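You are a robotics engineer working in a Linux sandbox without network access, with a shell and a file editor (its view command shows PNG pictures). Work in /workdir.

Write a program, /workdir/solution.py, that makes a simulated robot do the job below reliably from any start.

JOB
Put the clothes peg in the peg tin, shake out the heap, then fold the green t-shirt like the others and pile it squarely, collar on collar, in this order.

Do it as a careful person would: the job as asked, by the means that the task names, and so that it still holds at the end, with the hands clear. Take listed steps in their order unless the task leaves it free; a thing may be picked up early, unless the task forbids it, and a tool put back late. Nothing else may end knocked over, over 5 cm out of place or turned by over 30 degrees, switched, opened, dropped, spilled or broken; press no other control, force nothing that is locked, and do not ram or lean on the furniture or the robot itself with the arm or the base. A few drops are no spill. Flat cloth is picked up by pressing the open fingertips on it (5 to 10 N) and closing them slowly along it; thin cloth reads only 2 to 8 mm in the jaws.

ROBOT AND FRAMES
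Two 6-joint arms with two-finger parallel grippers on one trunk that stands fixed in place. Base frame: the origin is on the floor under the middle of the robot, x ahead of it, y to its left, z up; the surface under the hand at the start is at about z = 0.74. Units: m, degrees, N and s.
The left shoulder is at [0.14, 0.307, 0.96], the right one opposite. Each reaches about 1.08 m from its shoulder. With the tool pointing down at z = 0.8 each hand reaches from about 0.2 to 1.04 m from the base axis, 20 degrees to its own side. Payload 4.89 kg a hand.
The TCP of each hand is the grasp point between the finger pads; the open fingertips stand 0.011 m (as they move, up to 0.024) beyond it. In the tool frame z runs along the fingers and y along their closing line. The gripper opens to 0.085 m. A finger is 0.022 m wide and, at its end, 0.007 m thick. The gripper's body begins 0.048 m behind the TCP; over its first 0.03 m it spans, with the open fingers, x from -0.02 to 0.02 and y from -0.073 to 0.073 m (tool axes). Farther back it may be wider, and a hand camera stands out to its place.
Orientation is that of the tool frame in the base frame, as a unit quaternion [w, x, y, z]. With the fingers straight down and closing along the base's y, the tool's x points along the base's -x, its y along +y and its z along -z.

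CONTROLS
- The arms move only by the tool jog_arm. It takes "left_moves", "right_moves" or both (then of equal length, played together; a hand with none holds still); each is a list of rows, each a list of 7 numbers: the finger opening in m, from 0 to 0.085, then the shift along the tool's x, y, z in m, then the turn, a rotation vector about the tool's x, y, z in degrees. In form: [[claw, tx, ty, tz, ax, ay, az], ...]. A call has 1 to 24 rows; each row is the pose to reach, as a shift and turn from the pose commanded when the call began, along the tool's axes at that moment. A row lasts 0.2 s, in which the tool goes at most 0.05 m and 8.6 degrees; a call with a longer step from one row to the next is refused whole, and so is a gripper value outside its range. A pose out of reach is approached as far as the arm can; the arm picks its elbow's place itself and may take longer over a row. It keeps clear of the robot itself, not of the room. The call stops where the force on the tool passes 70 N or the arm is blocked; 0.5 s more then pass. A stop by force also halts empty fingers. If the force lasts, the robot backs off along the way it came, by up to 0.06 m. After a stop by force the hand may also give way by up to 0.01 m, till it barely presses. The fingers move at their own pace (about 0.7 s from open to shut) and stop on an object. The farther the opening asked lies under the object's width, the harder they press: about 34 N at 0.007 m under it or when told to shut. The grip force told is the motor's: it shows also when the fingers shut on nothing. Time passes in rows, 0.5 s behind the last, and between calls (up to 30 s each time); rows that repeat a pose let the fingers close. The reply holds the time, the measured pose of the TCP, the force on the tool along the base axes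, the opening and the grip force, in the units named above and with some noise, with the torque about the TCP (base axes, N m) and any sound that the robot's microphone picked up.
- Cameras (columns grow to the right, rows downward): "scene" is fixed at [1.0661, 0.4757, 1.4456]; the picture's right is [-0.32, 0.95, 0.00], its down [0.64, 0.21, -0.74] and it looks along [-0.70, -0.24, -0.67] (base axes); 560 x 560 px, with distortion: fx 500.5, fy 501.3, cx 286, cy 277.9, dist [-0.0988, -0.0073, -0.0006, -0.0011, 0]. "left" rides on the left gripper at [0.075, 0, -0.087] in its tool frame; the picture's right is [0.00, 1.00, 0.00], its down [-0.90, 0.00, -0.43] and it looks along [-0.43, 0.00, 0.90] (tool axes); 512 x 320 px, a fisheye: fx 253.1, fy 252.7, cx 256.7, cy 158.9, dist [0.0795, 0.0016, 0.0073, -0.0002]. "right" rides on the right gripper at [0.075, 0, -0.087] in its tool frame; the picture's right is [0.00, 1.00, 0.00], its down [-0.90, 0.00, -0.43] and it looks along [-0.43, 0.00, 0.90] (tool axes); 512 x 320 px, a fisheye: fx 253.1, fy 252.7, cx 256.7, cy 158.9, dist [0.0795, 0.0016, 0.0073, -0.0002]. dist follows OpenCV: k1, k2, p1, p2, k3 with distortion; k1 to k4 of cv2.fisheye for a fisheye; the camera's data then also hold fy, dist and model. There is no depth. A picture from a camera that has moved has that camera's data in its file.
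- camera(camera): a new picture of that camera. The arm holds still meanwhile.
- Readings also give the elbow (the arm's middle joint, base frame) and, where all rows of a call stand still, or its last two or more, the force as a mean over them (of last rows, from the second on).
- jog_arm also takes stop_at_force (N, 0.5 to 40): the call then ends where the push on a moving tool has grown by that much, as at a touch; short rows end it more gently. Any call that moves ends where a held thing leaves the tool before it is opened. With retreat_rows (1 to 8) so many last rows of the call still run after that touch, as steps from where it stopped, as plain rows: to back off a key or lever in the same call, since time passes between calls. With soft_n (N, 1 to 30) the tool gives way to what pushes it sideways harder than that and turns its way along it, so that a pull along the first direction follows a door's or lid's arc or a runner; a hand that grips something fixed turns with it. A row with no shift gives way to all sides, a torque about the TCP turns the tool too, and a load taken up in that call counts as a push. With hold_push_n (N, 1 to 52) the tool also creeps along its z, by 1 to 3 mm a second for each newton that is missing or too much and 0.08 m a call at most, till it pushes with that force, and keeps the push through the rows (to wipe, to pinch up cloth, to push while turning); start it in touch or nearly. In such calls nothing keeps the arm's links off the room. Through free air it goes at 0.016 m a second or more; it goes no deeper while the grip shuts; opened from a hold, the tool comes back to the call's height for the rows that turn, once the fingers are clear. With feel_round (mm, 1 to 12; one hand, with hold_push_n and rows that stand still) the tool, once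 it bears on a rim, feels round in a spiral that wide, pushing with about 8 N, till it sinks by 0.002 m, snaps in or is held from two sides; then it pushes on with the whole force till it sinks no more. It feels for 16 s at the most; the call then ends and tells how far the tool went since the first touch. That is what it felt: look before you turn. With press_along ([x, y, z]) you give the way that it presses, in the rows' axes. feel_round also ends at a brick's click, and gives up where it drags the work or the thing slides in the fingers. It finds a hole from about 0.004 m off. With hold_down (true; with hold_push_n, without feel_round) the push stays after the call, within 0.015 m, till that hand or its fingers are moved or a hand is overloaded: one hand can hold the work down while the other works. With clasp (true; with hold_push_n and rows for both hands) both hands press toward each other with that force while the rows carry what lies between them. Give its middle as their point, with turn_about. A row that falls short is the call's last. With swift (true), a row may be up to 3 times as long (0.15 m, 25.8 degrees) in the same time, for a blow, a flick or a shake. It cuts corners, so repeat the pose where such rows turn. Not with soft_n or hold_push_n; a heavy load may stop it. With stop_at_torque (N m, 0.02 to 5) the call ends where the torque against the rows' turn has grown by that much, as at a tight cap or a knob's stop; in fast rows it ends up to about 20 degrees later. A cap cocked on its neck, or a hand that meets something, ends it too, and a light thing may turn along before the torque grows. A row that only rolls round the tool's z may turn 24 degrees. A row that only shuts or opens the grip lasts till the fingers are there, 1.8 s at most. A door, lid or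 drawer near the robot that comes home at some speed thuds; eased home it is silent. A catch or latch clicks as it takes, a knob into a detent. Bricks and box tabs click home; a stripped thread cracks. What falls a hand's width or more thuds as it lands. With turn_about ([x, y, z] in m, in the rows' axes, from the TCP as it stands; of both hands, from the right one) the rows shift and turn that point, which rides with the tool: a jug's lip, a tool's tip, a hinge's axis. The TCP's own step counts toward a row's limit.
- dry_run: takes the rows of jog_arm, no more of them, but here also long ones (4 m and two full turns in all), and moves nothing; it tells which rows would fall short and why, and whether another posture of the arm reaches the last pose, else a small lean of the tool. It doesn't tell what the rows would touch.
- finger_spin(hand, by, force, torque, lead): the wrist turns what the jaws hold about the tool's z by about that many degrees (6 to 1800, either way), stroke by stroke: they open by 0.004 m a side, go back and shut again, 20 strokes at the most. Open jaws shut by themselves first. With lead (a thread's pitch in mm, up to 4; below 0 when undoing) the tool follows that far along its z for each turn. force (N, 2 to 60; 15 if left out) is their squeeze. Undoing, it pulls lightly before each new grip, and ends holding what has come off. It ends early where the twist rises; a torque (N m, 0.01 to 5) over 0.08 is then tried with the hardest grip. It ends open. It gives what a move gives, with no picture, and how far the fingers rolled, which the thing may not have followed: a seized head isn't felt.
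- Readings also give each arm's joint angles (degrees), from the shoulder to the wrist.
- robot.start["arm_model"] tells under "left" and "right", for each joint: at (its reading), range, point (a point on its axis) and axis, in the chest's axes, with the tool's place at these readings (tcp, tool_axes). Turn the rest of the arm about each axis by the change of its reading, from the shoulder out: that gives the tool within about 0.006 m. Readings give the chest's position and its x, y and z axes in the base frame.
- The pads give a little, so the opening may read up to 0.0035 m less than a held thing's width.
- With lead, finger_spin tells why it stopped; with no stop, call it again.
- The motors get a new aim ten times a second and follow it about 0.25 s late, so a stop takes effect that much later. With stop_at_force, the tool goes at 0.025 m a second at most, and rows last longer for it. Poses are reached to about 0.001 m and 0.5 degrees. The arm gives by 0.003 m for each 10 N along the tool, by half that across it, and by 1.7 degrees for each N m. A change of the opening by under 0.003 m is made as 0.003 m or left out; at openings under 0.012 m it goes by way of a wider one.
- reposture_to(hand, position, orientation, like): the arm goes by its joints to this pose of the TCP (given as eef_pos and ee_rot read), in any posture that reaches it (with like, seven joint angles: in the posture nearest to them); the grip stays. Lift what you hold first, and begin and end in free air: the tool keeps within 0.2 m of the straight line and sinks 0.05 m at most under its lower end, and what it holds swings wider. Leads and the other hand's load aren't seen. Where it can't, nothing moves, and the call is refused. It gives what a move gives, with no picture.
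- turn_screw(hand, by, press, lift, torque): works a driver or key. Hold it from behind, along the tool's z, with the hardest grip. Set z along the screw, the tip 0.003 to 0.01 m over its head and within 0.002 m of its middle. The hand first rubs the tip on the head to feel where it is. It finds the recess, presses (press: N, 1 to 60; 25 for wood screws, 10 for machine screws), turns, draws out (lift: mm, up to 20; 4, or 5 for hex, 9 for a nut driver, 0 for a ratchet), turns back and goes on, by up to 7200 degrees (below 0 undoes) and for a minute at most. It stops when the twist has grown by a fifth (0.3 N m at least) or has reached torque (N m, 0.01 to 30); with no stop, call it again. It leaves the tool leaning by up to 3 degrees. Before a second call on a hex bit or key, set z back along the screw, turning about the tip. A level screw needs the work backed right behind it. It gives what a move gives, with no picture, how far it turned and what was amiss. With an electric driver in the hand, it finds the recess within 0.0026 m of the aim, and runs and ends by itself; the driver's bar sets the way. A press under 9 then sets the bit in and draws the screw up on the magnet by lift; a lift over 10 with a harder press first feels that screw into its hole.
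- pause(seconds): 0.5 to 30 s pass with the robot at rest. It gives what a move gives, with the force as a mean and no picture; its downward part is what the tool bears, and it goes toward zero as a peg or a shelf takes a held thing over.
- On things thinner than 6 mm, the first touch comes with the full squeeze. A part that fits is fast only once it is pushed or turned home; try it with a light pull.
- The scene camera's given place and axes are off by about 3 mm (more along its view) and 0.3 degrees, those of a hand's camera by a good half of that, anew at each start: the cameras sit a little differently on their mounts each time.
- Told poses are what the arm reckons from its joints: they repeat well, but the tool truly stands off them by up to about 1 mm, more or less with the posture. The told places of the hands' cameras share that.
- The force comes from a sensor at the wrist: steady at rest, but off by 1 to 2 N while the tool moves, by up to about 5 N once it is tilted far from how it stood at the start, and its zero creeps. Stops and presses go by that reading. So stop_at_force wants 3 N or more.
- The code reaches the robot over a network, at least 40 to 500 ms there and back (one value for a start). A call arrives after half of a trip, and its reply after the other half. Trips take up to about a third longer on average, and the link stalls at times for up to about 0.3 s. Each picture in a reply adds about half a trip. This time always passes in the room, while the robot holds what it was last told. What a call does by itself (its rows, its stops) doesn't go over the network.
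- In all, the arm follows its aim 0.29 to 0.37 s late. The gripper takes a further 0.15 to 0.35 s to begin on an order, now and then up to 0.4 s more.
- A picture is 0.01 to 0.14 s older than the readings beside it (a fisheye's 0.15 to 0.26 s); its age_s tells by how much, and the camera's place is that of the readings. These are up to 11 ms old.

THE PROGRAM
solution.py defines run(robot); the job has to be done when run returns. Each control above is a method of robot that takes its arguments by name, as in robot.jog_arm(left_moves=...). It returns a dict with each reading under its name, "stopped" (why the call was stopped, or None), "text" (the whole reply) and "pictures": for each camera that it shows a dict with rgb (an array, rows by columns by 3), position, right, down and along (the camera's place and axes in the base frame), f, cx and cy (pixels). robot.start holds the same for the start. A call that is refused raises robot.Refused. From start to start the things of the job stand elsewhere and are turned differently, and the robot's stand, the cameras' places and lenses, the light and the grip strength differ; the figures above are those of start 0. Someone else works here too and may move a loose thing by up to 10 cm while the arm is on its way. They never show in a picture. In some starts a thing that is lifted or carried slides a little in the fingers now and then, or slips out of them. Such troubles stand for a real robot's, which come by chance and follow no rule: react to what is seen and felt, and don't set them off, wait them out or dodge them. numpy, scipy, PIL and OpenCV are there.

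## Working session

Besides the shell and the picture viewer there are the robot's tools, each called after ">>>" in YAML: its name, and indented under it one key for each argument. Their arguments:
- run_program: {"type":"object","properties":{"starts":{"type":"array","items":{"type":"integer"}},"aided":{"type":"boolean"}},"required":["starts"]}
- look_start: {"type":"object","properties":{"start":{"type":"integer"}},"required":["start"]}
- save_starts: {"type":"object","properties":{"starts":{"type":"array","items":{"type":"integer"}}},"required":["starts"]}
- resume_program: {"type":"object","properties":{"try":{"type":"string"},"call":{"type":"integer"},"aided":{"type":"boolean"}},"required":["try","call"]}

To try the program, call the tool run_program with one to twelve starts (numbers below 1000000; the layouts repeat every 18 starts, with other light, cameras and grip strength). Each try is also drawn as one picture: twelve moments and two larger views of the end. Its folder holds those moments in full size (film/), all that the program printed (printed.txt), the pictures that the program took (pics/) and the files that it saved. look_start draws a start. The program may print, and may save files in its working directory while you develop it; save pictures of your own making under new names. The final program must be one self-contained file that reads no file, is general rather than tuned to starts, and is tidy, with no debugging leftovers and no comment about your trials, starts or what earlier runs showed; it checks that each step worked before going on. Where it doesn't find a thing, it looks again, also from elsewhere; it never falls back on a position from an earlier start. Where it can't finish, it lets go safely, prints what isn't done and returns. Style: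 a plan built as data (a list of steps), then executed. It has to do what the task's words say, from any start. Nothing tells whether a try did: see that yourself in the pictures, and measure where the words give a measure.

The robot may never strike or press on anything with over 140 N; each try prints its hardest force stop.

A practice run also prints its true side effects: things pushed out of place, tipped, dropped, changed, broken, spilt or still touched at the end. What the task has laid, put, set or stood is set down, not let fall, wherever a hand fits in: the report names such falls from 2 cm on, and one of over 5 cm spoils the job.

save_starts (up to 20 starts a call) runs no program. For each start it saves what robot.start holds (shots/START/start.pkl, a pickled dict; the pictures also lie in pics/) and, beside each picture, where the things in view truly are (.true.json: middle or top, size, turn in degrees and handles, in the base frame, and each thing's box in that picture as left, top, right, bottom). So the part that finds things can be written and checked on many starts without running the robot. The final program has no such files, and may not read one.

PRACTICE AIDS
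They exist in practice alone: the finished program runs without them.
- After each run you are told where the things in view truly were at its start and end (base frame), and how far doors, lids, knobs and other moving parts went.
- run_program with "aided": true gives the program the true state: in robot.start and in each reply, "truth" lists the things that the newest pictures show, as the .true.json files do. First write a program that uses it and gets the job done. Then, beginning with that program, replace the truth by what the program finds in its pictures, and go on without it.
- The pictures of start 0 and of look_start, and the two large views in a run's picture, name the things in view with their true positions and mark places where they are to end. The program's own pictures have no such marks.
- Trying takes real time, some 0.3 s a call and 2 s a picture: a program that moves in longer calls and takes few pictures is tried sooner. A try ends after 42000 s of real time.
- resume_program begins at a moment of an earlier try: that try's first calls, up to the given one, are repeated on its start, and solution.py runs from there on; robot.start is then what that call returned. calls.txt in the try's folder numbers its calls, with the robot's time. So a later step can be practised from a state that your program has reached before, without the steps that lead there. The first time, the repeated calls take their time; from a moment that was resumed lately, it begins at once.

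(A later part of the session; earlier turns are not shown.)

```bash
cd /workdir; cat dev/nopeg.py dev/hook.py dev/build.py dev/sum.sh
```

```text
def _nopeg(job):
    job.arms.table = job.pile_top - 0.038; job.mark_lane()
PLAN[2] = Step("put the peg in the tin", _nopeg, _nopeg)
_L['limit'] = 5600
del PLAN[-1]


import time as _time, pickle as _pickle, traceback as _tb
np.set_printoptions(precision=3, suppress=True, linewidth=200)
_L = {'f': None, 'n': 0, 't0': _time.time(), 'k': 0, 'limit': 4200, 'states': [], 'shirt': None}
class _TimeUp(BaseException): pass
def DBG(*a):
    if _L['f'] is None: _L['f'] = open('log.txt', 'w')
    print(*[round(float(x), 4) if isinstance(x, (float, np.floating)) else x for x in a], file=_L['f'], flush=True)
def _plain(v):
    if isinstance(v, Frame): return f'Frame({v.origin.round(5).tolist()},{v.angle:.3f})'
    if isinstance(v, tuple) and hasattr(v, '_fields'): return type(v).__name__ + '(' + ','.join(_plain(x) for x in v) + ')'
    if isinstance(v, np.ndarray): return f'np.array({v.round(5).tolist()})' if v.size < 400 else 'None'
    if isinstance(v, (float, np.floating)): return f'{v:.5f}'
    if isinstance(v, (bool, np.bool_)): return str(bool(v))
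    if isinstance(v, dict): return '{' + ','.join(f'{k!r}:{_plain(x)}' for k, x in v.items()) + '}'
    if isinstance(v, (list, tuple)): return '[' + ','.join(_plain(x) for x in v) + ']'
    return repr(v) if isinstance(v, (int, str, type(None))) else 'None'
def STEP(name, job):
    DBG(f'== STEP {name} after call {_L["n"]}')
    st = {k: v for k, v in vars(job).items() if k not in ('robot', 'arms')}
    with open('states.txt', 'a') as f:
        print(_L['n'], name, _plain(st), _plain(job.table), _plain(job.arms.opening), _plain({h: r.as_quat() for h, r in job.arms.wished.items()}), sep='\t', file=f)
def SHOW(tag, ch, peg=None, tin=None, pile=None, mask=None, dots=(), lines=()):
    im = np.ascontiguousarray(np.dstack([ch.of(lambda v: v.rgb[..., k]) for k in range(3)]).astype(np.uint8))
    def px(p): q = (np.asarray(p)[:2] - ch.corner) / ch.cell; return (int(round(q[1])), int(round(q[0])))
    def poly(pts, col): cv2.polylines(im, [np.array([px(p) for p in pts])], False, col, 1)
    def box(f, l, w, col): poly(f.base(np.array([[0, 0], [1, 0], [1, 1], [-1, 1], [-1, -1], [1, -1], [1, 0]]) * [l / 2, w / 2]), col)
    if mask is not None: cv2.drawContours(im, cv2.findContours(mask.astype(np.uint8), cv2.RETR_LIST, cv2.CHAIN_APPROX_NONE)[0], -1, (255, 0, 0), 1)
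    if peg: box(peg, .074, .015, (0, 0, 255))
    if tin: box(tin, .1, .1, (0, 0, 255))
    if pile: box(pile.frame, pile.length, pile.width, (255, 0, 255))
    for l in lines: poly(l, (0, 255, 255))
    for d in dots: cv2.circle(im, px(d), 3, (255, 0, 255), -1)
    sh = _L.get('shirt')
    if sh and mask is not None:
        for k, c in enumerate(sh['own_corners'] + [sh['neck']]):
            cv2.putText(im, 'HHSSN'[k], px(c), 0, 0.4, (255, 255, 0), 1); cv2.circle(im, px(c), 1, (255, 255, 0), -1)
        cv2.putText(im, str(sh['lies_open']), (3, im.shape[0] - 5), 0, 0.5, (255, 0, 0), 2)
    _L['k'] += 1
    cv2.imwrite(f's{_L["k"]:02d}_{tag}.png', im[:, :, ::-1])
    DBG(f'   show s{_L["k"]:02d}_{tag}', *[_plain(x) for x in (peg, tin, pile) if x])
class _Spy:
    def __init__(s, r): s.r = r; s.start = r.start; s.Refused = r.Refused
    def __getattr__(s, name):
        def call(**k):
            if _time.time() - _L['t0'] > _L['limit']: raise _TimeUp()
            l = getattr(s.r, name)(**k); _L['n'] += 1
            head = f"{_L['n']:3d}[{_time.time() - _L['t0']:4.0f}|{l.get('time_s', 0):5.1f}]"
            if name == 'camera':
                sh = [x for x in l.get('truth') or [] if 'green' in x['name']]
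                _L['shirt'] = sh[0] if sh else _L.get('shirt')
                DBG(head, 'pic', k['camera'], *([str(sh[0][q]).replace(' ', '') for q in ('own_corners', 'neck', 'lies_open', 'top_z')] if sh else []))
                with open('truth.txt', 'a') as f: print(_L['n'], l.get('truth'), file=f)
            elif 'left_eef_pos' in l:
                extra = [x for x in l['text'].split('\n') if x and not x.startswith(('time_s', 'left_', 'right_', 'chest', 'left joints', 'right joints'))]
                hs = [h for h in HANDS if k.get(h + '_moves')] or HANDS
                DBG(head, len(k.get(hs[0] + '_moves') or []), ''.join(q[:2] for q in k if 'moves' not in q),
                    *[f"{h[0]}:{np.array(l[h + '_eef_pos'])} F{np.round(l[h + '_ft_force']).astype(int)} g{l[h + '_finger_gap'] * 1000:.1f}" for h in hs], ' | '.join(extra)[:230])
            else: DBG(head, name, l['text'][:130].replace('\n',' '))
            return l
        return call
_run = run
def run(robot):
    try: _run(_Spy(robot))
    except _TimeUp: DBG('TIME UP')
    except Exception: DBG(_tb.format_exc())
    DBG('END')
_STATES = []
def RESUME(job):
    """When resumed, take up the state whose call left the hands where they are now."""
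    if not job.robot.start.get('time_s'): return 0
    best = min(_STATES, key=lambda s: abs(s[0] - job.robot.start['time_s']))
    DBG('RESUME', best[0], job.robot.start['time_s'], best[1])
    _L['n'] = best[6]; vars(job).update(best[2]); job.arms.table = best[3]; job.arms.opening = best[4]
    job.arms.wished = {h: Rotation.from_quat(q) for h, q in best[5].items()}
    return [best[1] in s.name for s in PLAN].index(True)
import glob,sys,re
def source(dbg=True):
    s=''.join(open(f).read() for f in sorted(glob.glob('/workdir/src/*.py')))
    if not dbg: s=''.join(l for l in s.splitlines(True) if not l.rstrip().endswith('#dbg'))
    return s
if __name__=='__main__':
    if sys.argv[1:]==['final']: s=source(False)
    else: s=source()+open('/workdir/dev/hook.py').read()+''.join(open(f).read() for f in sys.argv[1:])
    open('/workdir/solution.py','w').write(s);compile(s,'solution.py','exec');print(len(s.splitlines()),'lines')
for d in "$@"; do echo "## $d $(grep -o '^ *[0-9]*\[[^]]*\]' $d/log.txt | grep -v ' 0.0\]' | tail -1)"; grep -E "^(== STEP|SETBACK|hang|extent|pushed|hem|width|body|print|flat|half |lay|final|fit|TIME|Traceback|[A-Za-z]*Error)" $d/log.txt | grep -v "STEP \(find\|meas\|put\)" | sed -E 's/== STEP (.{1,9}).* after call /[\1 /; s/Body\(Frame\([^)]*\),/B(/; s/([0-9]\.[0-9]{3})[0-9]+/\1/g; s/a move was cut short: //; s/; the commanded.*//; s/  +/ /g' | cut -c1-110 | tr '\n' ';' ; echo; done
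```

```bash
cd /workdir; sed -n 1,350p src/e_job.py
```

```text
# ---------------------------------------------------------------- the job

STILL = {"rows": 1}
HIGH = SHIRT_LENGTH + 0.04
FLAP = 0.21
ROUNDED_EDGES = np.array([0.018, 0.013])
Rest = namedtuple("Rest", "frame height")


def shakes(leg_at):
    """Two sharp shakes; leg_at gives the leg that takes the hands so far ahead and up."""
    return [leg_at(0.07, 0.1) | {"pace": FLING}, STILL, leg_at(0, 0) | {"pace": FLING}, STILL] * 2


def hem_grips(left, right, hem_side):
    """Where each hand takes the hem, given its corners as the robot sees them; x points outward along the hem."""
    grips = {}
    for hand, corner in zip(HANDS, (left, right)):
        frame = Frame(corner, bearing(SIDE[hand] * (left - right)))
        grips[hand] = Frame(frame.base([-0.02, 0.018 * SIDE[hand] * hem_side]), frame.angle)
    return grips


class Job:
    """The steps of the job and what they have found out. The bench frame stands on the table's near edge,
    midway between the pile and the tin, with x running away from the robot."""

    def __init__(self, robot):
        self.robot = robot
        self.arms = Arms(robot)
        self.bench = self.lane = self.pile = self.pile_top = self.tin = self.peg = None
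        self.tints = {}
        self.span = self.next_hand = self.hem_side = self.body = self.half = None
        self.rest = self.pile_out_of_reach = self.pile_home = None

    @property
    def table(self):
        return self.arms.table

    def above(self, place, height):
        return np.r_[place[:2], self.table + height]

    # ------------------------------------------------------------ looking

    def view(self, camera):
        picture = self.robot.camera(camera=camera)["pictures"][camera]
        return View(picture, camera not in HANDS or self.arms.gap(camera) > 0.08, self.tints.get(camera))

    def survey(self, middle):
        """Pictures of the table round a place, from both empty hands."""
        x = np.clip(middle[0] - 0.1, 0.4, 0.58)
        self.arms.move({hand: Goal(self.above([x, middle[1] + 0.22 * SIDE[hand]], 0.55), pointing_down(0, -12), OPEN)
                        for hand in HANDS}, STILL)
        return [self.view(hand) for hand in HANDS]

    def peer_goal(self, hand, place, height, ahead=0.04):
        """The pose from which a hand's camera looks on a place as steeply as the arm's reach allows."""
        for pitch in range(-15, 25, 3):
            shift = ahead - height * np.tan(np.radians(pitch + 15))
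            goal = Goal(self.above(place + [shift, 0], height), pointing_down(0, pitch), OPEN)
            if not self.arms.must_lean(hand, goal):
                break
        return goal

    def find_things(self):
        whole_table = dict(middle=[0.65, 0], half_size=np.array([0.55, 1.0]), cell=0.004)
        heap, self.tints["scene"] = find_heap(Chart([self.view("scene")], self.table + 0.06, [0.7, 0], np.array([0.38, 0.5]), 0.005))
        heap = np.array([0.6, 0.0]) if heap is None else heap
        for offset in ([0.6, 0], [0.5, -0.12], [0.68, 0.12]):
            views = self.survey(np.add(offset, [0, heap[1]]))
            for hand, view in zip(HANDS, views):
                view.tints = self.tints[hand] = find_heap(Chart([view], self.table + 0.06, heap, 0.3, 0.005))[1]
            if not all(view.tints for view in views):
                continue
            self.tints["scene"] = self.tints["scene"] or self.tints["right"]
            low, high = (Chart(views, self.table + height, **whole_table) for height in (0.008, TIN_HEIGHT))
            self.peg, self.tin, self.pile = find_peg(low), find_tin(high), find_pile(high)
            SHOW('things', high, peg=self.peg, tin=self.tin, pile=self.pile)  #dbg
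            if self.peg and self.tin and self.pile:
                things = np.vstack([self.pile_corners(), self.peg.origin, self.tin.origin])
                self.bench = find_table_edge(low, things)
                return
        raise Setback("the heap, the peg, the tin and the pile aren't all to be seen")

    def pile_corners(self):
        return self.pile.frame.base(SQUARE * [self.pile.length, self.pile.width])

    def look_at_pile(self):
        for _ in range(3):
            expected = self.pile.frame.origin
            self.arms.move({"right": self.peer_goal("right", expected, 0.42)}, STILL)
            chart = Chart([self.view("right")], self.pile_top - 0.005, expected, 0.36)
            pile = find_pile(chart) or find_pile(Chart(self.survey(expected + [0, 0.3]), self.pile_top, expected, 0.5))
            SHOW('pile', chart, pile=pile)  #dbg
            if pile:
                self.pile = pile
                if length(pile.frame.origin - expected) < 0.03:
                    return
        raise Setback("the pile isn't to be seen")

    def measure_pile(self):
        self.pile_top = self.table + 0.04
        self.look_at_pile()
        self.arms.move({"right": Goal(self.above(self.pile.frame.origin, 0.1), pointing_down(), 0.03)})
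        self.pile_top = self.arms.touch_down("right", 0.11)
        self.arms.move(self.arms.shifted(["right"], 0.08 * UP))
        self.look_at_pile()

    # ------------------------------------------------------------ the peg

    def search(self, finder, height, near):
        for offset in ([0, 0], [-0.1, -0.15], [0.1, 0.1]):
            views = self.survey(near + [0.05, -0.22] + offset)
            found = finder(Chart(views, self.table + height, near, 0.45, 0.004))
            if found:
                return found
        raise Setback("the peg or its tin is no longer to be seen")

    def pick_up_peg(self):
        arms, hand = self.arms, "left"
        heights = [0.2, 0.075]
        for _ in range(8):
            yaw = self.peg_yaw(hand)
            arms.move({hand: Goal(self.above(self.peg.origin, heights[0]), pointing_down(yaw), OPEN)}, STILL)
            chart = Chart([self.view(hand)], self.table + 0.01, self.peg.origin, 0.18, 0.0015)
            peg = find_peg(chart)
            SHOW('peg', chart, peg=peg)  #dbg
            if peg and length(peg.origin - self.peg.origin) < 0.02:
                heights.pop(0)
            else:
                heights = [0.2, 0.075]
                arms.move({hand: Goal(self.above(arms.position[hand], 0.2))})
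            self.peg = peg or self.search(find_peg, 0.008, self.peg.origin)
            if not heights:
                break
        else:
            raise Setback("the peg doesn't keep still")
        arms.move({hand: Goal(self.above(self.peg.origin, 0.06), pointing_down(self.peg_yaw(hand)), 0.04), "rows": 3},
                  {hand: Goal(self.above(self.peg.origin, 0.03))}, pace=GENTLE)
        ground = arms.touch_down(hand, 0.06)
        arms.move(arms.shifted([hand], 0.002 * UP), {hand: Goal(opening=PEG_GRIP)}, {"rows": 3}, pace=GENTLE)
        arms.move(arms.shifted([hand], 0.1 * UP), pace=STEADY)
        if not self.holds_peg():
            raise Setback("the peg isn't between the fingers")
        arms.table = ground

    def peg_yaw(self, hand):
        return self.arms.easy_yaw(hand, self.peg.origin, self.peg.angle)

    def look_at_tin(self, hand, height):
        """Centres a hand's camera over the tin."""
        for _ in range(4):
            expected = self.tin.origin
            yaw = self.arms.easy_yaw(hand, expected, self.tin.angle + 45, 90)
            self.arms.move({hand: Goal(self.above(expected + 0.06 * heading(yaw), height), pointing_down(yaw, -8))},
                           STILL)
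            view = self.view(hand)
            chart = Chart([view], self.table + TIN_HEIGHT, expected, 0.22, 0.002)
            tin = find_tin(chart)
            SHOW('tin', chart, tin=tin)  #dbg
            self.tin = tin or find_tin(Chart([self.view("scene")], self.table + 0.03, expected, 0.25)) or self.tin
            if tin and length(tin.origin - expected) < 0.025:
                return view
            height += 0.0 if tin else 0.08
        raise Setback("the tin isn't to be seen")

    def put_peg_in_tin(self):
        arms, hand = self.arms, "left"
        self.look_at_tin(hand, 0.24)
        yaw = arms.easy_yaw(hand, self.tin.origin, self.tin.angle + 45, 90)
        arms.move({hand: Goal(self.above(self.tin.origin, 0.1), pointing_down(yaw))},
                  {hand: Goal(self.above(self.tin.origin, TIN_HEIGHT + 0.01)), "pace": GENTLE}, pace=STEADY)
        if arms.touch_down(hand, TIN_HEIGHT + 0.02) > self.table + 0.018:
            raise Setback("the peg met the tin's rim")
        self.let_go_of_peg()

    def let_go_of_peg(self):
        self.arms.move({"left": Goal(opening=0.028)}, {"rows": 3}, pace=GENTLE)
        self.arms.move(self.arms.shifted(["left"], 0.09 * UP), {"left": Goal(opening=OPEN)}, pace=GENTLE)

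    def holds_peg(self):
        return abs(self.arms.opening["left"] - PEG_GRIP) < 1e-4 and 0.0095 < self.arms.gap("left") < 0.025

    def peg_is_in_tin(self):
        self.arms.move({"left": Goal(opening=OPEN)})
        view = self.look_at_tin("left", 0.2)
        return lies_in_tin(Chart([view], self.table + 0.012, self.tin.origin, 0.07, 0.0015), self.tin)

    def stow_peg(self):
        if not self.peg_is_in_tin():
            self.pick_up_peg()
            self.put_peg_in_tin()
            if not self.peg_is_in_tin():
                raise Setback("the peg isn't in the tin")
        self.mark_lane()

    # ------------------------------------------------------------ the room on the table

    def mark_lane(self):
        right = self.bench.local(self.pile_corners())[:, 1].max()
        left = self.bench.local(self.tin.base(SQUARE * TIN_WIDTH))[:, 1].min()
        self.bench = Frame(self.bench.base([0, (left + right) / 2]), self.bench.angle)
        self.lane = left - right

    def at(self, depth, side, height):
        return self.above(self.bench.base([depth, side]), height)

    def depth_of(self, x):
        """The depth on the bench that lies this far ahead of the robot."""
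        return (x - self.bench.origin[0]) / self.bench.axes[0, 0]

    @property
    def hang_depth(self):
        return max(0.17, self.depth_of(0.5))

    @property
    def trail_depth(self):
        return max(0.04, self.depth_of(0.34))

    def from_pile(self, places):
        """How far places are from the pile; negative on it."""
        return (np.abs(self.pile.frame.local(places)) - [self.pile.length / 2, self.pile.width / 2]).max(-1)

    def room(self, places):
        """How far places are from the pile, from the tin and from the sides of the lane behind them."""
        from_tin = np.abs(self.tin.local(places)).max(-1) - TIN_WIDTH / 2
        return np.min([self.from_pile(places), from_tin, 0.32 - np.abs(self.bench.local(places)[..., 1])], axis=0)

    # ------------------------------------------------------------ handling cloth

    def see_shirt(self, depth=0.38, height=0.005):
        middle = self.bench.base([depth, 0])
        return Outline(Chart(self.survey(middle), self.table + height, middle, np.array([0.52, 0.65])))

    def pinch(self, grips, coming_turns):
        """Pinches up the cloth at a frame for each hand, closing across the frame's x.
        The wrists are set so that they can make their coming turns."""
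        arms, over, down = self.arms, {}, {"pace": STEADY}
        for hand, grip in grips.items():
            yaw = arms.easy_yaw(hand, grip.origin, grip.angle, coming_turn=coming_turns[hand])
            ground = self.pile_top if self.from_pile(grip.origin) < 0.02 else self.table
            over[hand] = Goal(np.r_[grip.origin, ground + 0.13], pointing_down(yaw), 0.05)
            down[hand] = Goal(np.r_[grip.origin, ground + 0.008])
        arms.move(over, down)
        if any(length(grip.local(arms.position[hand])) > 0.03 for hand, grip in grips.items()):
            raise Setback("a hand can't get to the cloth")
        with suppress(Setback):
            arms.move({"rows": 6}, arms.shifted(grips, 0.004 * UP, SHUT) | {"rows": 4}, pace=GENTLE, hold_push_n=7)
        if not all(arms.holds(hand) for hand in grips):
            arms.move(arms.shifted(grips, 0.001 * UP, SHUT), {"rows": 3}, pace=GENTLE)
        if not all(arms.holds(hand) for hand in grips):
            raise Setback("a pinch caught no cloth")

    def take_corners(self, tips):
        """Pinches up a corner for each hand and turns it to point away from the other hand."""
        arms, grips = self.arms, {}
        for hand, tip in tips.items():
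            onto_table = max(0, 0.022 - self.bench.local(tip.origin)[0]) * self.bench.axes[0]
            places = along_lines([tip.origin, tip.base([-0.07, 0])]) + onto_table
            free = self.room(places) > 0.035
            if not free.any():
                raise Setback("the shirt's tip lies where it can't be pinched")
            place = places[free][0]
            upright = arms.upright_margin(hand, place) > -0.02
            grips[hand] = Frame(place, tip.angle if upright else np.degrees(arms.reach[hand].azimuth(place)))
        turns = {hand: wrap(self.bench.angle + 90 * SIDE[hand] - tip.angle) for hand, tip in tips.items()}
        self.pinch(grips, turns)
        arms.move({hand: Goal(self.above(tip.base([-0.04, 0]), 0.14),
                              Rotation.from_euler("z", turns[hand], degrees=True) * arms.wished[hand])
                   for hand, tip in tips.items()})

    def check_hold(self, hands=HANDS):
        if not all(self.arms.holds(hand) for hand in hands):
            raise Setback("the shirt has slipped out of the fingers")

    def let_go(self, legs):
        self.check_hold()
        self.arms.move(*legs, pace=GENTLE)

    # ------------------------------------------------------------ shaking out

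    def grab_heap(self, hand):
        arms = self.arms
        outline = self.see_shirt(0.3, 0.04)
        room = np.maximum(self.room(outline.points) - 0.06, -self.from_pile(outline.points) - 0.03)
        fit = np.min([outline.depth(outline.points), room,
                      arms.upright_margin(hand, outline.points), self.bench.local(outline.points)[:, 0] - 0.04], axis=0)
        grip = Frame(outline.points[fit.argmax()], self.bench.angle + 90)
        SHOW('heap', outline.chart, mask=outline.mask, dots=[grip.origin])  #dbg
        if outline.area < 0.2 * SHIRT_AREA:
            rotation = pointing_down(arms.easy_yaw(hand, grip.origin, grip.angle))
            arms.move({hand: Goal(self.above(grip.origin, 0.2), rotation), OTHER[hand]: self.watch_goal(OTHER[hand])},
                      {hand: Goal(self.above(grip.origin, 0.06)), "pace": STEADY}, {hand: Goal(opening=SHUT)}, {"rows": 2})
            if arms.holds(hand):
                return
        arms.move({OTHER[hand]: self.watch_goal(OTHER[hand])})
        self.pinch({hand: grip}, {hand: 0})

    def watch_goal(self, hand):
        """The pose from which a hand sees the shirt hang from the other one."""
        return Goal(self.at(self.hang_depth - 0.03, 0.44 * SIDE[hand], 0.27),
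                    pointing_down(self.bench.angle - 10 * SIDE[hand], 0, -60 * SIDE[hand]), OPEN)

    def hang(self, hand):
        """Lets the shirt hang free from one hand; gives how far down it reaches."""
        arms, other, side = self.arms, OTHER[hand], SIDE[hand]
        legs = [{hand: Goal(self.at(self.hang_depth, 0.12 * side, 0.4))}]
        if arms.holds(other):
            arms.move(legs.pop() | {other: Goal(self.at(self.hang_depth, -0.18 * side, 0.3))})
            self.check_hold([hand])
            legs = [{other: Goal(opening=OPEN)}, {"rows": 2}]
        arms.move(*legs, {hand: Goal(self.at(self.hang_depth, 0, 0.88)), other: self.watch_goal(other)}, {"rows": 3})
        self.check_hold([hand])
        view = self.view(other)
        drops, depths = np.meshgrid(np.arange(0, 0.95, 0.005), np.arange(-0.2, 0.2, 0.005), indexing="ij")
        plane = arms.position[hand] - drops[..., None] * UP + depths[..., None] * np.r_[self.bench.axes[0], 0]
        cloth = patches(cv2.remap(view.shirt() * view.clear, view.project(plane), None, cv2.INTER_LINEAR) > 0.5, 100)
        DBG('hang', drops[cloth[0]].max() if cloth else 0)  #dbg
        return drops[cloth[0]].max() if cloth else SHIRT_LENGTH / 2

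    def see_trailed(self, hand, near, height, *legs):
        """Runs the legs; then a free hand looks at the part of the shirt that lies near a place."""
        self.arms.move(*legs, {hand: self.peer_goal(hand, near + [0, 0.05 * SIDE[hand]], height, 0)}, STILL)
        self.check_hold([OTHER[hand]])
        return Outline(Chart([self.view(hand)], self.table + 0.006, near, 0.4))

    def take_far_corners(self):
        """Passes the shirt from hand to hand by its lowest tip, till they hold two corners that lie far apart."""
        hand, depth = "right", self.hang_depth
        self.grab_heap(hand)
        for count in range(4):
            self.span, side = self.hang(hand), SIDE[hand]
            outline = self.see_trailed(
                OTHER[hand], self.bench.base([depth, -0.07 * side]), 0.27,
                {hand: Goal(self.at(depth, -0.1 * side, self.span + 0.01)), "rows": 4},
                {hand: Goal(self.at(depth, 0.23 * side, max(0.14, self.span - 0.25))), "pace": STEADY})
            self.next_hand, hand = hand, OTHER[hand]
            tip = outline.tip(self.bench.angle - 90 * side, 20)
            SHOW('tip', outline.chart, mask=outline.mask, dots=[tip.origin])  #dbg
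            self.take_corners({hand: tip})
            if count and self.span > 0.85 * SHIRT_LENGTH:
                return
        raise Setback("the shirt doesn't come to hang at its full length")

    def trail(self, hand, width, drop):
        """Shakes the shirt between the hands and trails its lower part onto the table;
        one hand then lets go and looks at it."""
        arms, side = self.arms, SIDE[hand]
```

```bash
cd /workdir; sed -n 351,690p src/e_job.py
```

```text
        def both(depth, height, apart=width, **timing):
            return {each: Goal(self.at(depth, SIDE[each] * apart / 2, height)) for each in HANDS} | timing

        near, far = self.trail_depth, np.clip(self.depth_of(0.88), 0.38, 0.5)
        low = np.clip(drop + 0.05 - (far - near), 0.14, 0.2)
        arms.move(both(self.hang_depth, HIGH), *shakes(lambda ahead, up: both(self.hang_depth + ahead, HIGH + up)),
                  both(far + 0.04, max(0.54, drop + 0.08), rows=5))
        self.check_hold()
        arms.move(both(far - max(0, 0.48 - drop) / 2, drop), both(near, low, min(width, 0.56)), both(near, 0.1, 0.38),
                  pace=STEADY)
        return self.see_trailed(hand, self.bench.base([far - 0.06, 0]), 0.42, {hand: Goal(opening=OPEN)}, {"rows": 3},
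                                {hand: Goal(self.at(near, 0.19 * side, 0.25)),
                                 OTHER[hand]: Goal(self.at(near, -0.24 * side, 0.11))})

    def tauten(self, hold, most, *where):
        """Draws the hands apart, at a place as Hold.at takes it, till the shirt is taut between them."""
        self.check_hold()
        if hold.width < most:
            self.arms.move(hold.at(*where, slack=hold.width - most), pace=Pace(0.01, 8), stop_at_force=3.5)
            hold.width = Hold(self.arms).width
            self.check_hold()
        DBG('width', hold.width)  #dbg

    def stretch(self, most):
        """Lifts the shirt and draws it taut; gives how far apart the hands then are."""
        hold = Hold(self.arms, self.bench.angle)
        hold.width = np.clip(hold.width, 0.28, 0.73 * SHIRT_WIDTH)
        self.arms.move(hold.at(self.bench, self.hang_depth + 0.05, 0.3), hold.at(self.bench, self.hang_depth, HIGH))
        self.tauten(hold, most, self.bench, self.hang_depth, HIGH)
        return hold.width

    def take_hem(self):
        """The hands take the lowest corner in turn, till they hold both sleeves and the hem hangs lowest at its
        full width; then they take its two corners."""
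        hand, width, drop = self.next_hand, self.span - 0.15, 0.38
        for count in range(8):
            outline = self.trail(hand, width, drop)
            extent = self.bench.local(outline.points)[:, 0].max() - self.trail_depth
            DBG('extent', extent)  #dbg
            if extent < 0.15:
                break
            corners = outline.corners(self.bench.angle, np.clip(extent - 0.16, 0.05, 0.2))
            share = length(np.subtract(*corners)) / SHIRT_WIDTH
            is_hem = outline.is_square_end(*corners) and 0.8 < share < 1.05 and extent > 0.27
            is_whole = is_hem and share > 0.93 - 0.003 * count
            tips = hem_grips(*corners, 1)
            if not is_whole:
                tips = {hand: outline.tip(self.bench.angle + 45 * SIDE[hand] * is_hem, 45)}
            SHOW('trail', outline.chart, mask=outline.mask, dots=[tip.origin for tip in tips.values()])  #dbg
            DBG('trail', hand, drop, *[self.bench.local(tip.origin) for tip in tips.values()])  #dbg
            if is_whole:
                self.arms.move({OTHER[hand]: Goal(opening=OPEN)}, {"rows": 3},
                               self.arms.shifted([OTHER[hand]], 0.13 * UP, OPEN))
            self.take_corners(tips)
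            width = self.stretch(SHIRT_DIAGONAL - 2 * INSET) - 0.03
            if is_whole and width < SHIRT_WIDTH:
                return self.lay_by_hem(-1)
            hand = hand if is_hem else OTHER[hand]
            drop = np.interp(width, [0.43, 0.66], [0.6, 0.48]) if extent > 0.25 else 0.38
        raise Setback("the hands don't find the hem")

    def lay_by_hem(self, hem_side):
        """Shakes the shirt by its hem and lays it out with the hem far from the robot (1) or near it (-1)."""
        hold, lane = Hold(self.arms, self.bench.angle), Frame(self.bench.base([0, -0.01]), self.bench.angle)
        hold.width -= 0.006
        if hem_side < 0:
            turn, end = hold.farthest(lane, 0.64, HIGH), 0.06
            start = turn - 0.42
            legs = [hold.at(lane, turn, HIGH - fall, 0.01, pace=FLING) for fall in (0, 0.02, 0.16)]
        else:
            end = hold.farthest(lane, 0.76, 0.01) - 0.04
            start, turn = self.hang_depth, max(end - SHIRT_LENGTH - 0.05, -0.05, self.depth_of(0.29))
            legs = [hold.at(lane, turn, HIGH, pace=STEADY), STILL, hold.at(lane, turn, min(0.56, 0.85 * (end - turn)))]
        self.arms.move(hold.at(lane, start, HIGH, 0.02),
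                       *shakes(lambda ahead, up: hold.at(lane, start + ahead, HIGH + up, 0.02)), {"rows": 2})
        self.check_hold()
        self.arms.move(*legs, hold.at(lane, end - 0.13 * hem_side, 0.07))
        self.arms.move(hold.at(lane, end - 0.05 * hem_side, 0.012), hold.at(lane, end, 0.01), pace=GENTLE)
        self.let_go(hold.release(lane, end, 0.01, 0.025 * hem_side))
        self.hem_side = hem_side

    def spread(self):
        """Takes the shirt up by its hem and lays it out anew, till it lies open and square with its front up.
        Laying it the other way round turns it over."""
        openest = 0.0
        for attempt in range(5):
            outline = self.see_shirt()
            self.body = body = find_body(outline, self.bench.angle + 90 + 90 * self.hem_side)
            SHOW('flat', outline.chart, mask=outline.mask, lines=[body.frame.base(np.array([[.32, .5], [0, .5], [0, 0], [body.reach, 0], [0, 0], [0, -.5], [.32, -.5]]) * [1, body.width])] if body else [])  #dbg
            if not body:
                break
            overhang = max(0, -self.bench.local(body.frame.base([0.94 * SHIRT_LENGTH, 0]))[0])
            openest = max(openest, outline.area / SHIRT_AREA + 0.7 * overhang / SHIRT_LENGTH)
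            is_shaken_out = openest > 0.81 - 0.025 * attempt
            DBG('flat', outline.area / SHIRT_AREA, _L['shirt'] and _L['shirt']['lies_open'], openest, body.front_up, body.is_square)  #dbg
            if is_shaken_out and body.is_square and body.front_up:
                return
            if attempt and body.width < 0.86 * SHIRT_WIDTH:
                break
            corners = outline.corners(body.frame.angle + 180)[::self.hem_side]
            self.take_corners(hem_grips(*corners, self.hem_side))
            if self.stretch(SHIRT_WIDTH + 0.03) > SHIRT_WIDTH + 0.02:
                break
            turn_over = not body.front_up and (attempt or is_shaken_out and body.is_square)
            self.lay_by_hem(-self.hem_side if turn_over else self.hem_side)
        raise Setback("the shirt doesn't come to lie open")

    # ------------------------------------------------------------ folding

    def crease_ends(self, half_length):
        """Where the hands pinch the halved shirt, from the middle of its fold with x toward the collar."""
        return {"left": np.array([0.025, -self.pile.width / 2]), "right": np.array([half_length - 0.075, -self.pile.width / 2])}

    def place_for_half(self, way):
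        """Where to lay the halved shirt, turned toward the pile, so that both folds have the most room to spare.
        The frame stands on the fold with the left hand at +y; the collar lies along x times way."""
        arms, best = self.arms, (-np.inf, None)
        origins = self.bench.base(np.mgrid[0.15:0.66:0.02, -0.1:0.26:0.02].reshape(2, -1).T)
        for turn in range(30, 91, 5):
            axes = Frame([0, 0], self.bench.angle - way * turn).axes
            margins = []
            for x, height in ((0.44 * way, 0.42), (0, 0.015)):
                hands = {hand: origins + [x, 0.23 * SIDE[hand]] @ axes for hand in HANDS}
                margins.append(arms.elbow_room(**hands) - 0.2)
                for hand, places in hands.items():
                    points = np.c_[places, np.full(len(places), self.table + height)]
                    margins += [0.06 - 10 * arms.shortfall(hand, points), places[:, 0] - 0.25]
            margins += [self.room(places) - 0.07 for places in hands.values()]
            hands = {hand: origins + way * end @ axes for hand, end in self.crease_ends(self.pile.length).items()}
            margins.append(arms.elbow_room(**hands) - 0.18)
            for hand, places in hands.items():
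                margins += [self.room(places) - 0.05, arms.upright_margin(hand, places) + 0.02,
                            self.bench.local(places)[:, 0] - 0.06]
            for corner in (SQUARE + [0.5, 0]) * [way * self.pile.length, self.pile.width]:
                places = origins + corner @ axes
                margins += [self.room(places) + 0.02, 0.4 - np.abs(self.bench.local(places)[:, 0] - 0.38)]
            score = np.min(margins, axis=0) + 0.1 * np.minimum(margins, 0.1).mean(0)
            if score.max() > best[0]:
                best = (score.max(), Frame(origins[score.argmax()], self.bench.angle - way * turn))
                worst = np.array(margins)[:, score.argmax()]  #dbg
        DBG('half place', way, best[0], self.bench.local(best[1].origin), best[1].angle - self.bench.angle, np.argsort(worst)[:4], np.sort(worst)[:4])  #dbg
        return best[1]

    def fold_in_half(self):
        """Lifts the shirt by the middles of its sides and lays it down with the hem's half underneath."""
        body, way = self.body, -self.hem_side
        place = self.place_for_half(way)
        fold = body.reach - self.pile.length - 0.01
        sides = {hand: way * SIDE[hand] * (body.width / 2 - 0.022) for hand in HANDS}
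        grips = {hand: Frame(body.frame.base([fold, y]), body.frame.angle + 90) for hand, y in sides.items()}
        here = Frame(body.frame.base([fold, 0]), body.frame.angle + 90 - 90 * way)
        self.pinch(grips, dict.fromkeys(HANDS, wrap(place.angle - here.angle)))
        hold = Hold(self.arms)
        self.arms.move(hold.at(here, 0, 0.44), pace=STEADY)
        self.tauten(hold, SHIRT_WIDTH - 0.04, here, 0, 0.44)
        hold.width -= 0.004
        self.arms.move(hold.at(place, 0.44 * way, 0.42), STILL, pace=STEADY)
        self.check_hold()
        self.arms.move(hold.at(place, 0.44 * way, 0.35), hold.at(place, 0, 0.015), pace=STEADY)
        self.let_go(hold.release(place, 0, 0.015, -0.04 * way))
        self.half = Frame(place.origin, place.angle + 90 - 90 * way)

    def see_half(self):
        """The halved shirt: its frame, on the middle of the fold with x toward the collar, and its length."""
        outline = self.see_shirt(self.bench.local(self.half.base([0.15, 0]))[0])
        stations = np.linspace(-0.16, 0.16, 17)
        fold = outline.cuts(self.half, 1, stations)[:, 0]
        strokes = outline.chest_print()
        if np.isnan(fold).any() or strokes is None:
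            raise Setback("the halved shirt isn't where it was laid")
        slope, offset = np.polyfit(stations, fold, 1)
        frame = Frame(self.half.base([offset, 0]), self.half.angle - np.degrees(np.arctan(slope)))
        sides = np.median(outline.cuts(frame, 0, np.linspace(0.03, 0.07, 5)), axis=0)
        middle = (sides.mean() + frame.local(bounding_box(strokes)[0].origin)[1]) / 2
        frame = Frame(frame.base([0, middle]), frame.angle)
        half_length = outline.cuts(frame, 1, np.linspace(-0.12, 0.12, 31))[:, 1].max()
        SHOW('half', outline.chart, mask=outline.mask, pile=Pile(Frame(frame.base([half_length / 2, 0]), frame.angle), half_length, self.pile.width))  #dbg
        DBG('half', half_length, sides, middle, slope, offset, np.ptp(fold - slope * stations))  #dbg
        if not (-0.012 < half_length - self.pile.length < 0.03 and np.ptp(sides) > 0.87 * SHIRT_WIDTH):
            raise Setback("the first fold isn't right")
        return frame, half_length

    def fold_sides(self):
        """Lifts the halved shirt along one crease and lays it down with both its sides turned under."""
        self.arms.move({"left": Goal(self.at(self.hang_depth, 0.25, 0.4))})
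        self.look_at_pile()
        self.half, half_length = self.see_half()
        ends = self.crease_ends(half_length)
        self.lay_by_crease(self.half, ends, half_length / 2 - 0.008, 0.004, 0.01)

    def laying_legs(self, hold, rest, station, slant, wider):
        """The legs that bring the hanging shirt over its place of rest, lay its lower side down going out,
        lay the remainder on that coming back, and let go."""
        width, top = self.pile.width + wider, rest.height
        edge = Frame(rest.frame.base([station, -self.pile.width / 2]), rest.frame.angle + 90)
        slanted = Frame(edge.base([0, -slant]), edge.angle)
        over = [hold.at(slanted, width - FLAP - 0.01, top + width + FLAP + 0.03)]
        out = [hold.at(slanted, width - 0.01 - left, top + width + left) for left in (FLAP - 0.01, -0.03)]
        back = [hold.at(edge, width / 2, top + width / 2 + 0.02), hold.at(edge, 0.018, top + 0.02)]
        return over, out, back, hold.release(edge, 0.018, top + 0.02, -0.035)

    def nearest_rest(self, hold, rest, *aims):
        """The nearest place of rest, going leftward from the given one, at which both arms can lay the shirt."""
        for shift, hold.pitch in product(np.arange(0, 0.3, 0.04), (0, -12, -24)):
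            shifted = Rest(Frame(rest.frame.base([-shift, 0]), rest.frame.angle), rest.height)
            if self.arms.can_move(*chain(*self.laying_legs(hold, shifted, *aims))):
                DBG('lay', shift, hold.pitch, *aims)  #dbg
                return shifted, shift
        raise Setback("both hands can't reach the pile")

    def lay_by_crease(self, frame, ends, middle, slant, wider):
        """Pinches the shirt at the ends of its near crease, given in a frame with the x of its middle, and lays
        it on the pile; or on the table for the time being, if the pile is out of reach."""
        arms, grips = self.arms, {hand: Frame(frame.base(end), frame.angle) for hand, end in ends.items()}
        self.pinch(grips, dict.fromkeys(HANDS, wrap(self.pile.frame.angle - frame.angle)))
        left, right = (grips[hand].origin for hand in HANDS)
        hold, here = Hold(arms), Frame((left + right) / 2, bearing(left - right) - 90)
        hold.width += 0.004
        arms.move(hold.at(here, 0.03, 0.15), hold.at(here, 0.1, self.pile.width + FLAP + 0.08), pace=STEADY)
        self.check_hold()
        aims = frame.local(here.origin)[0] - middle, slant, wider
        self.rest, self.pile_out_of_reach = self.nearest_rest(
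            hold, Rest(self.pile.frame, self.pile_top - self.table), *aims)
        if self.pile_out_of_reach:
            behind = self.bench.base([self.bench.local(self.pile_corners())[:, 0].max() + 0.2, 0.02])
            self.rest, _ = self.nearest_rest(hold, Rest(Frame(behind, self.pile.frame.angle), 0), *aims)
        over, out, back, release = self.laying_legs(hold, self.rest, *aims)
        arms.move(*over, {"rows": 3}, pace=STEADY)
        self.check_hold()
        arms.move(*out, pace=GENTLE)
        arms.move(*back, pace=GENTLE)
        self.let_go(release)
        arms.move(arms.shifted(HANDS, [0.12, 0, 0.12]), {"left": Goal(self.at(self.hang_depth, 0.35, 0.35))})

    def see_folded(self):
        place = self.rest.frame.origin
        self.arms.move({"right": self.peer_goal("right", place, 0.42)}, STILL)
        outline = Outline(Chart([self.view("right")], self.table + self.rest.height + 0.01, place, 0.45, 0.002))
        SHOW('final', outline.chart, mask=outline.mask, pile=self.pile._replace(frame=self.rest.frame))  #dbg
        DBG('final', _L['shirt'] and _L['shirt']['top_z'] - self.pile_top, outline.chart.area(outline.chart.of(View.pile) > 0.5))  #dbg
        return outline

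    def misfit(self, outline):
        """How far the piled shirt is from neat: under 1 it is near enough to the pile in size and on all edges,
        with nothing sticking out."""
        frame, size = self.pile.frame, np.array([self.pile.length, self.pile.width]) + ROUNDED_EDGES
        local = frame.local(outline.points)
        edges = np.array([local.min(0) + size / 2, local.max(0) - size / 2])
        box, box_size = bounding_box(outline.points)
        cuts = [outline.cuts(box, axis, np.linspace(-0.45, 0.45, 31) * box_size[axis]) * [-1, 1] for axis in (0, 1)]
        sticks_out = np.nanmax(cuts, axis=1) - np.nanpercentile(cuts, 75, axis=1)
        DBG('fit', edges.ravel(), box_size - size, sticks_out.ravel(), wrap(box.angle - frame.angle, 180))  #dbg
        return max(np.abs(edges).max() / 0.016, np.abs(box_size - size).max() / 0.02, sticks_out.max() / 0.014)

    def square_up(self):
        """Takes the folded shirt up by its near edge and lays it on the pile anew, till it lies squarely there."""
        slant, wider = 0.004, 0.008
        for attempt in range(4):
            if self.pile_out_of_reach:
                self.pile_home = self.pile_home or self.pile.frame
                self.push_pile(self.pile.frame.base([-self.pile_out_of_reach - 0.04, 0]))
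                self.look_at_pile()
            outline, frame = self.see_folded(), self.rest.frame
            if not self.pile_out_of_reach and self.misfit(outline) < 1 + 0.1 * attempt:
                return
            stations = np.linspace(-0.13, 0.1, 12)
            near, far = outline.cuts(frame, 0, stations).T
            fold = outline.cuts(frame, 1, np.median(near) + np.linspace(0.025, 0.22, 12))[:, 0]
            DBG('edges', near, far, fold)  #dbg
            if attempt == 3 or np.isnan(fold).any():
                break
            edge, collar = np.poly1d(np.polyfit(stations, near, 1)), frame.local(outline.points)[:, 0].max()
            ends = {hand: [x, edge(x) + 0.015] for hand, x in zip(HANDS, (fold[0] + 0.03, collar - 0.075))}
            slant += np.clip((fold[0] - fold[6:].min()) / 2, -0.01, 0.01)
            wider += np.clip((self.pile.width / 2 + 0.006 - np.median(far)) / 2, -0.01, 0.01)
            self.lay_by_crease(frame, ends, (fold[0] + collar) / 2, slant, wider)
        raise Setback("the shirt doesn't lie neatly on the pile")

    def push_pile(self, goal):
        """Slides the pile along its length to a place, with the tips of the open fingers against one end."""
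        arms, frame = self.arms, self.pile.frame
        way = np.sign(frame.local(goal)[0])
        behind = -way * frame.axes[0]
        reach = self.pile.length / 2 + 0.02
        arms.move({"right": Goal(self.above(frame.origin + (reach + 0.03) * behind, 0.17),
                                 pointing_down(frame.angle, 12 * (way > 0)), OPEN)},
                  {"right": Goal(self.above(frame.origin + (reach + 0.03) * behind, 0.008 - drawn_back(OPEN))),
                   "pace": GENTLE})
        stuck = arms.move({"right": Goal(np.r_[goal + reach * behind, arms.position["right"][2]])},
                          pace=GENTLE, stop_at_force=28)
        self.pile = self.pile._replace(frame=Frame(arms.position["right"][:2] - reach * behind, frame.angle))
        arms.move(arms.shifted(["right"], np.r_[0.03 * behind, 0]), arms.shifted(["right"], np.r_[0.03 * behind, 0.17]))
        DBG('pushed', stuck)  #dbg

    def return_pile(self):
        """Slides the pile back, if it had to be drawn within reach."""
        if not self.pile_home:
            return
        for _ in range(3):
            self.push_pile(self.pile_home.origin)
            self.rest = self.rest._replace(frame=self.pile.frame)
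            box = bounding_box(self.see_folded().points)[0]
            turn = wrap(box.angle - self.pile_home.angle, 180)
            self.pile = self.pile._replace(frame=Frame(box.origin, self.pile_home.angle + turn))
            if abs(self.pile_home.local(box.origin)[0]) < 0.025:
                self.pile_home = None
                return
        raise Setback("the pile isn't back in its place")

    def check_peg(self):
        self.stow_peg()

    def recover(self):
        """Sets down whatever the hands hold, the peg where it lay and the shirt in the lane, lifts them clear
        and slides the pile back to its place."""
        arms = self.arms
        holding = [hand for hand in HANDS if arms.holds(hand)]
        arms.move({hand: Goal(np.maximum(arms.position[hand], [0, -np.inf, self.table + 0.1])) for hand in HANDS},
                  {hand: Goal(np.maximum(arms.position[hand], [0.38, -np.inf, self.table + 0.2])) for hand in HANDS},
                  pace=STEADY)
        if self.holds_peg():
            arms.move({"left": Goal(self.above(self.peg.origin, 0.1), pointing_down(self.peg_yaw("left")))})
            arms.touch_down("left", 0.13)
            self.let_go_of_peg()
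        if holding:
            sides = {hand: SIDE[hand] * (0.14 * (len(holding) - 1) if hand in holding else 0.35) for hand in HANDS}
            arms.move({hand: Goal(self.at(self.hang_depth + 0.2, sides[hand], 0.6), pointing_down()) for hand in HANDS},
                      {hand: Goal(self.at(0.15, sides[hand], 0.07)) for hand in holding})
        arms.move({hand: Goal(opening=OPEN) for hand in HANDS}, {"rows": 3})
        if holding:
            arms.move(arms.shifted(holding, 0.15 * UP))
        if self.pile_home:
            self.arms.move({"left": Goal(self.at(self.hang_depth, 0.35, 0.35))})
            self.push_pile(self.pile_home.origin)
            self.pile_home = None
```

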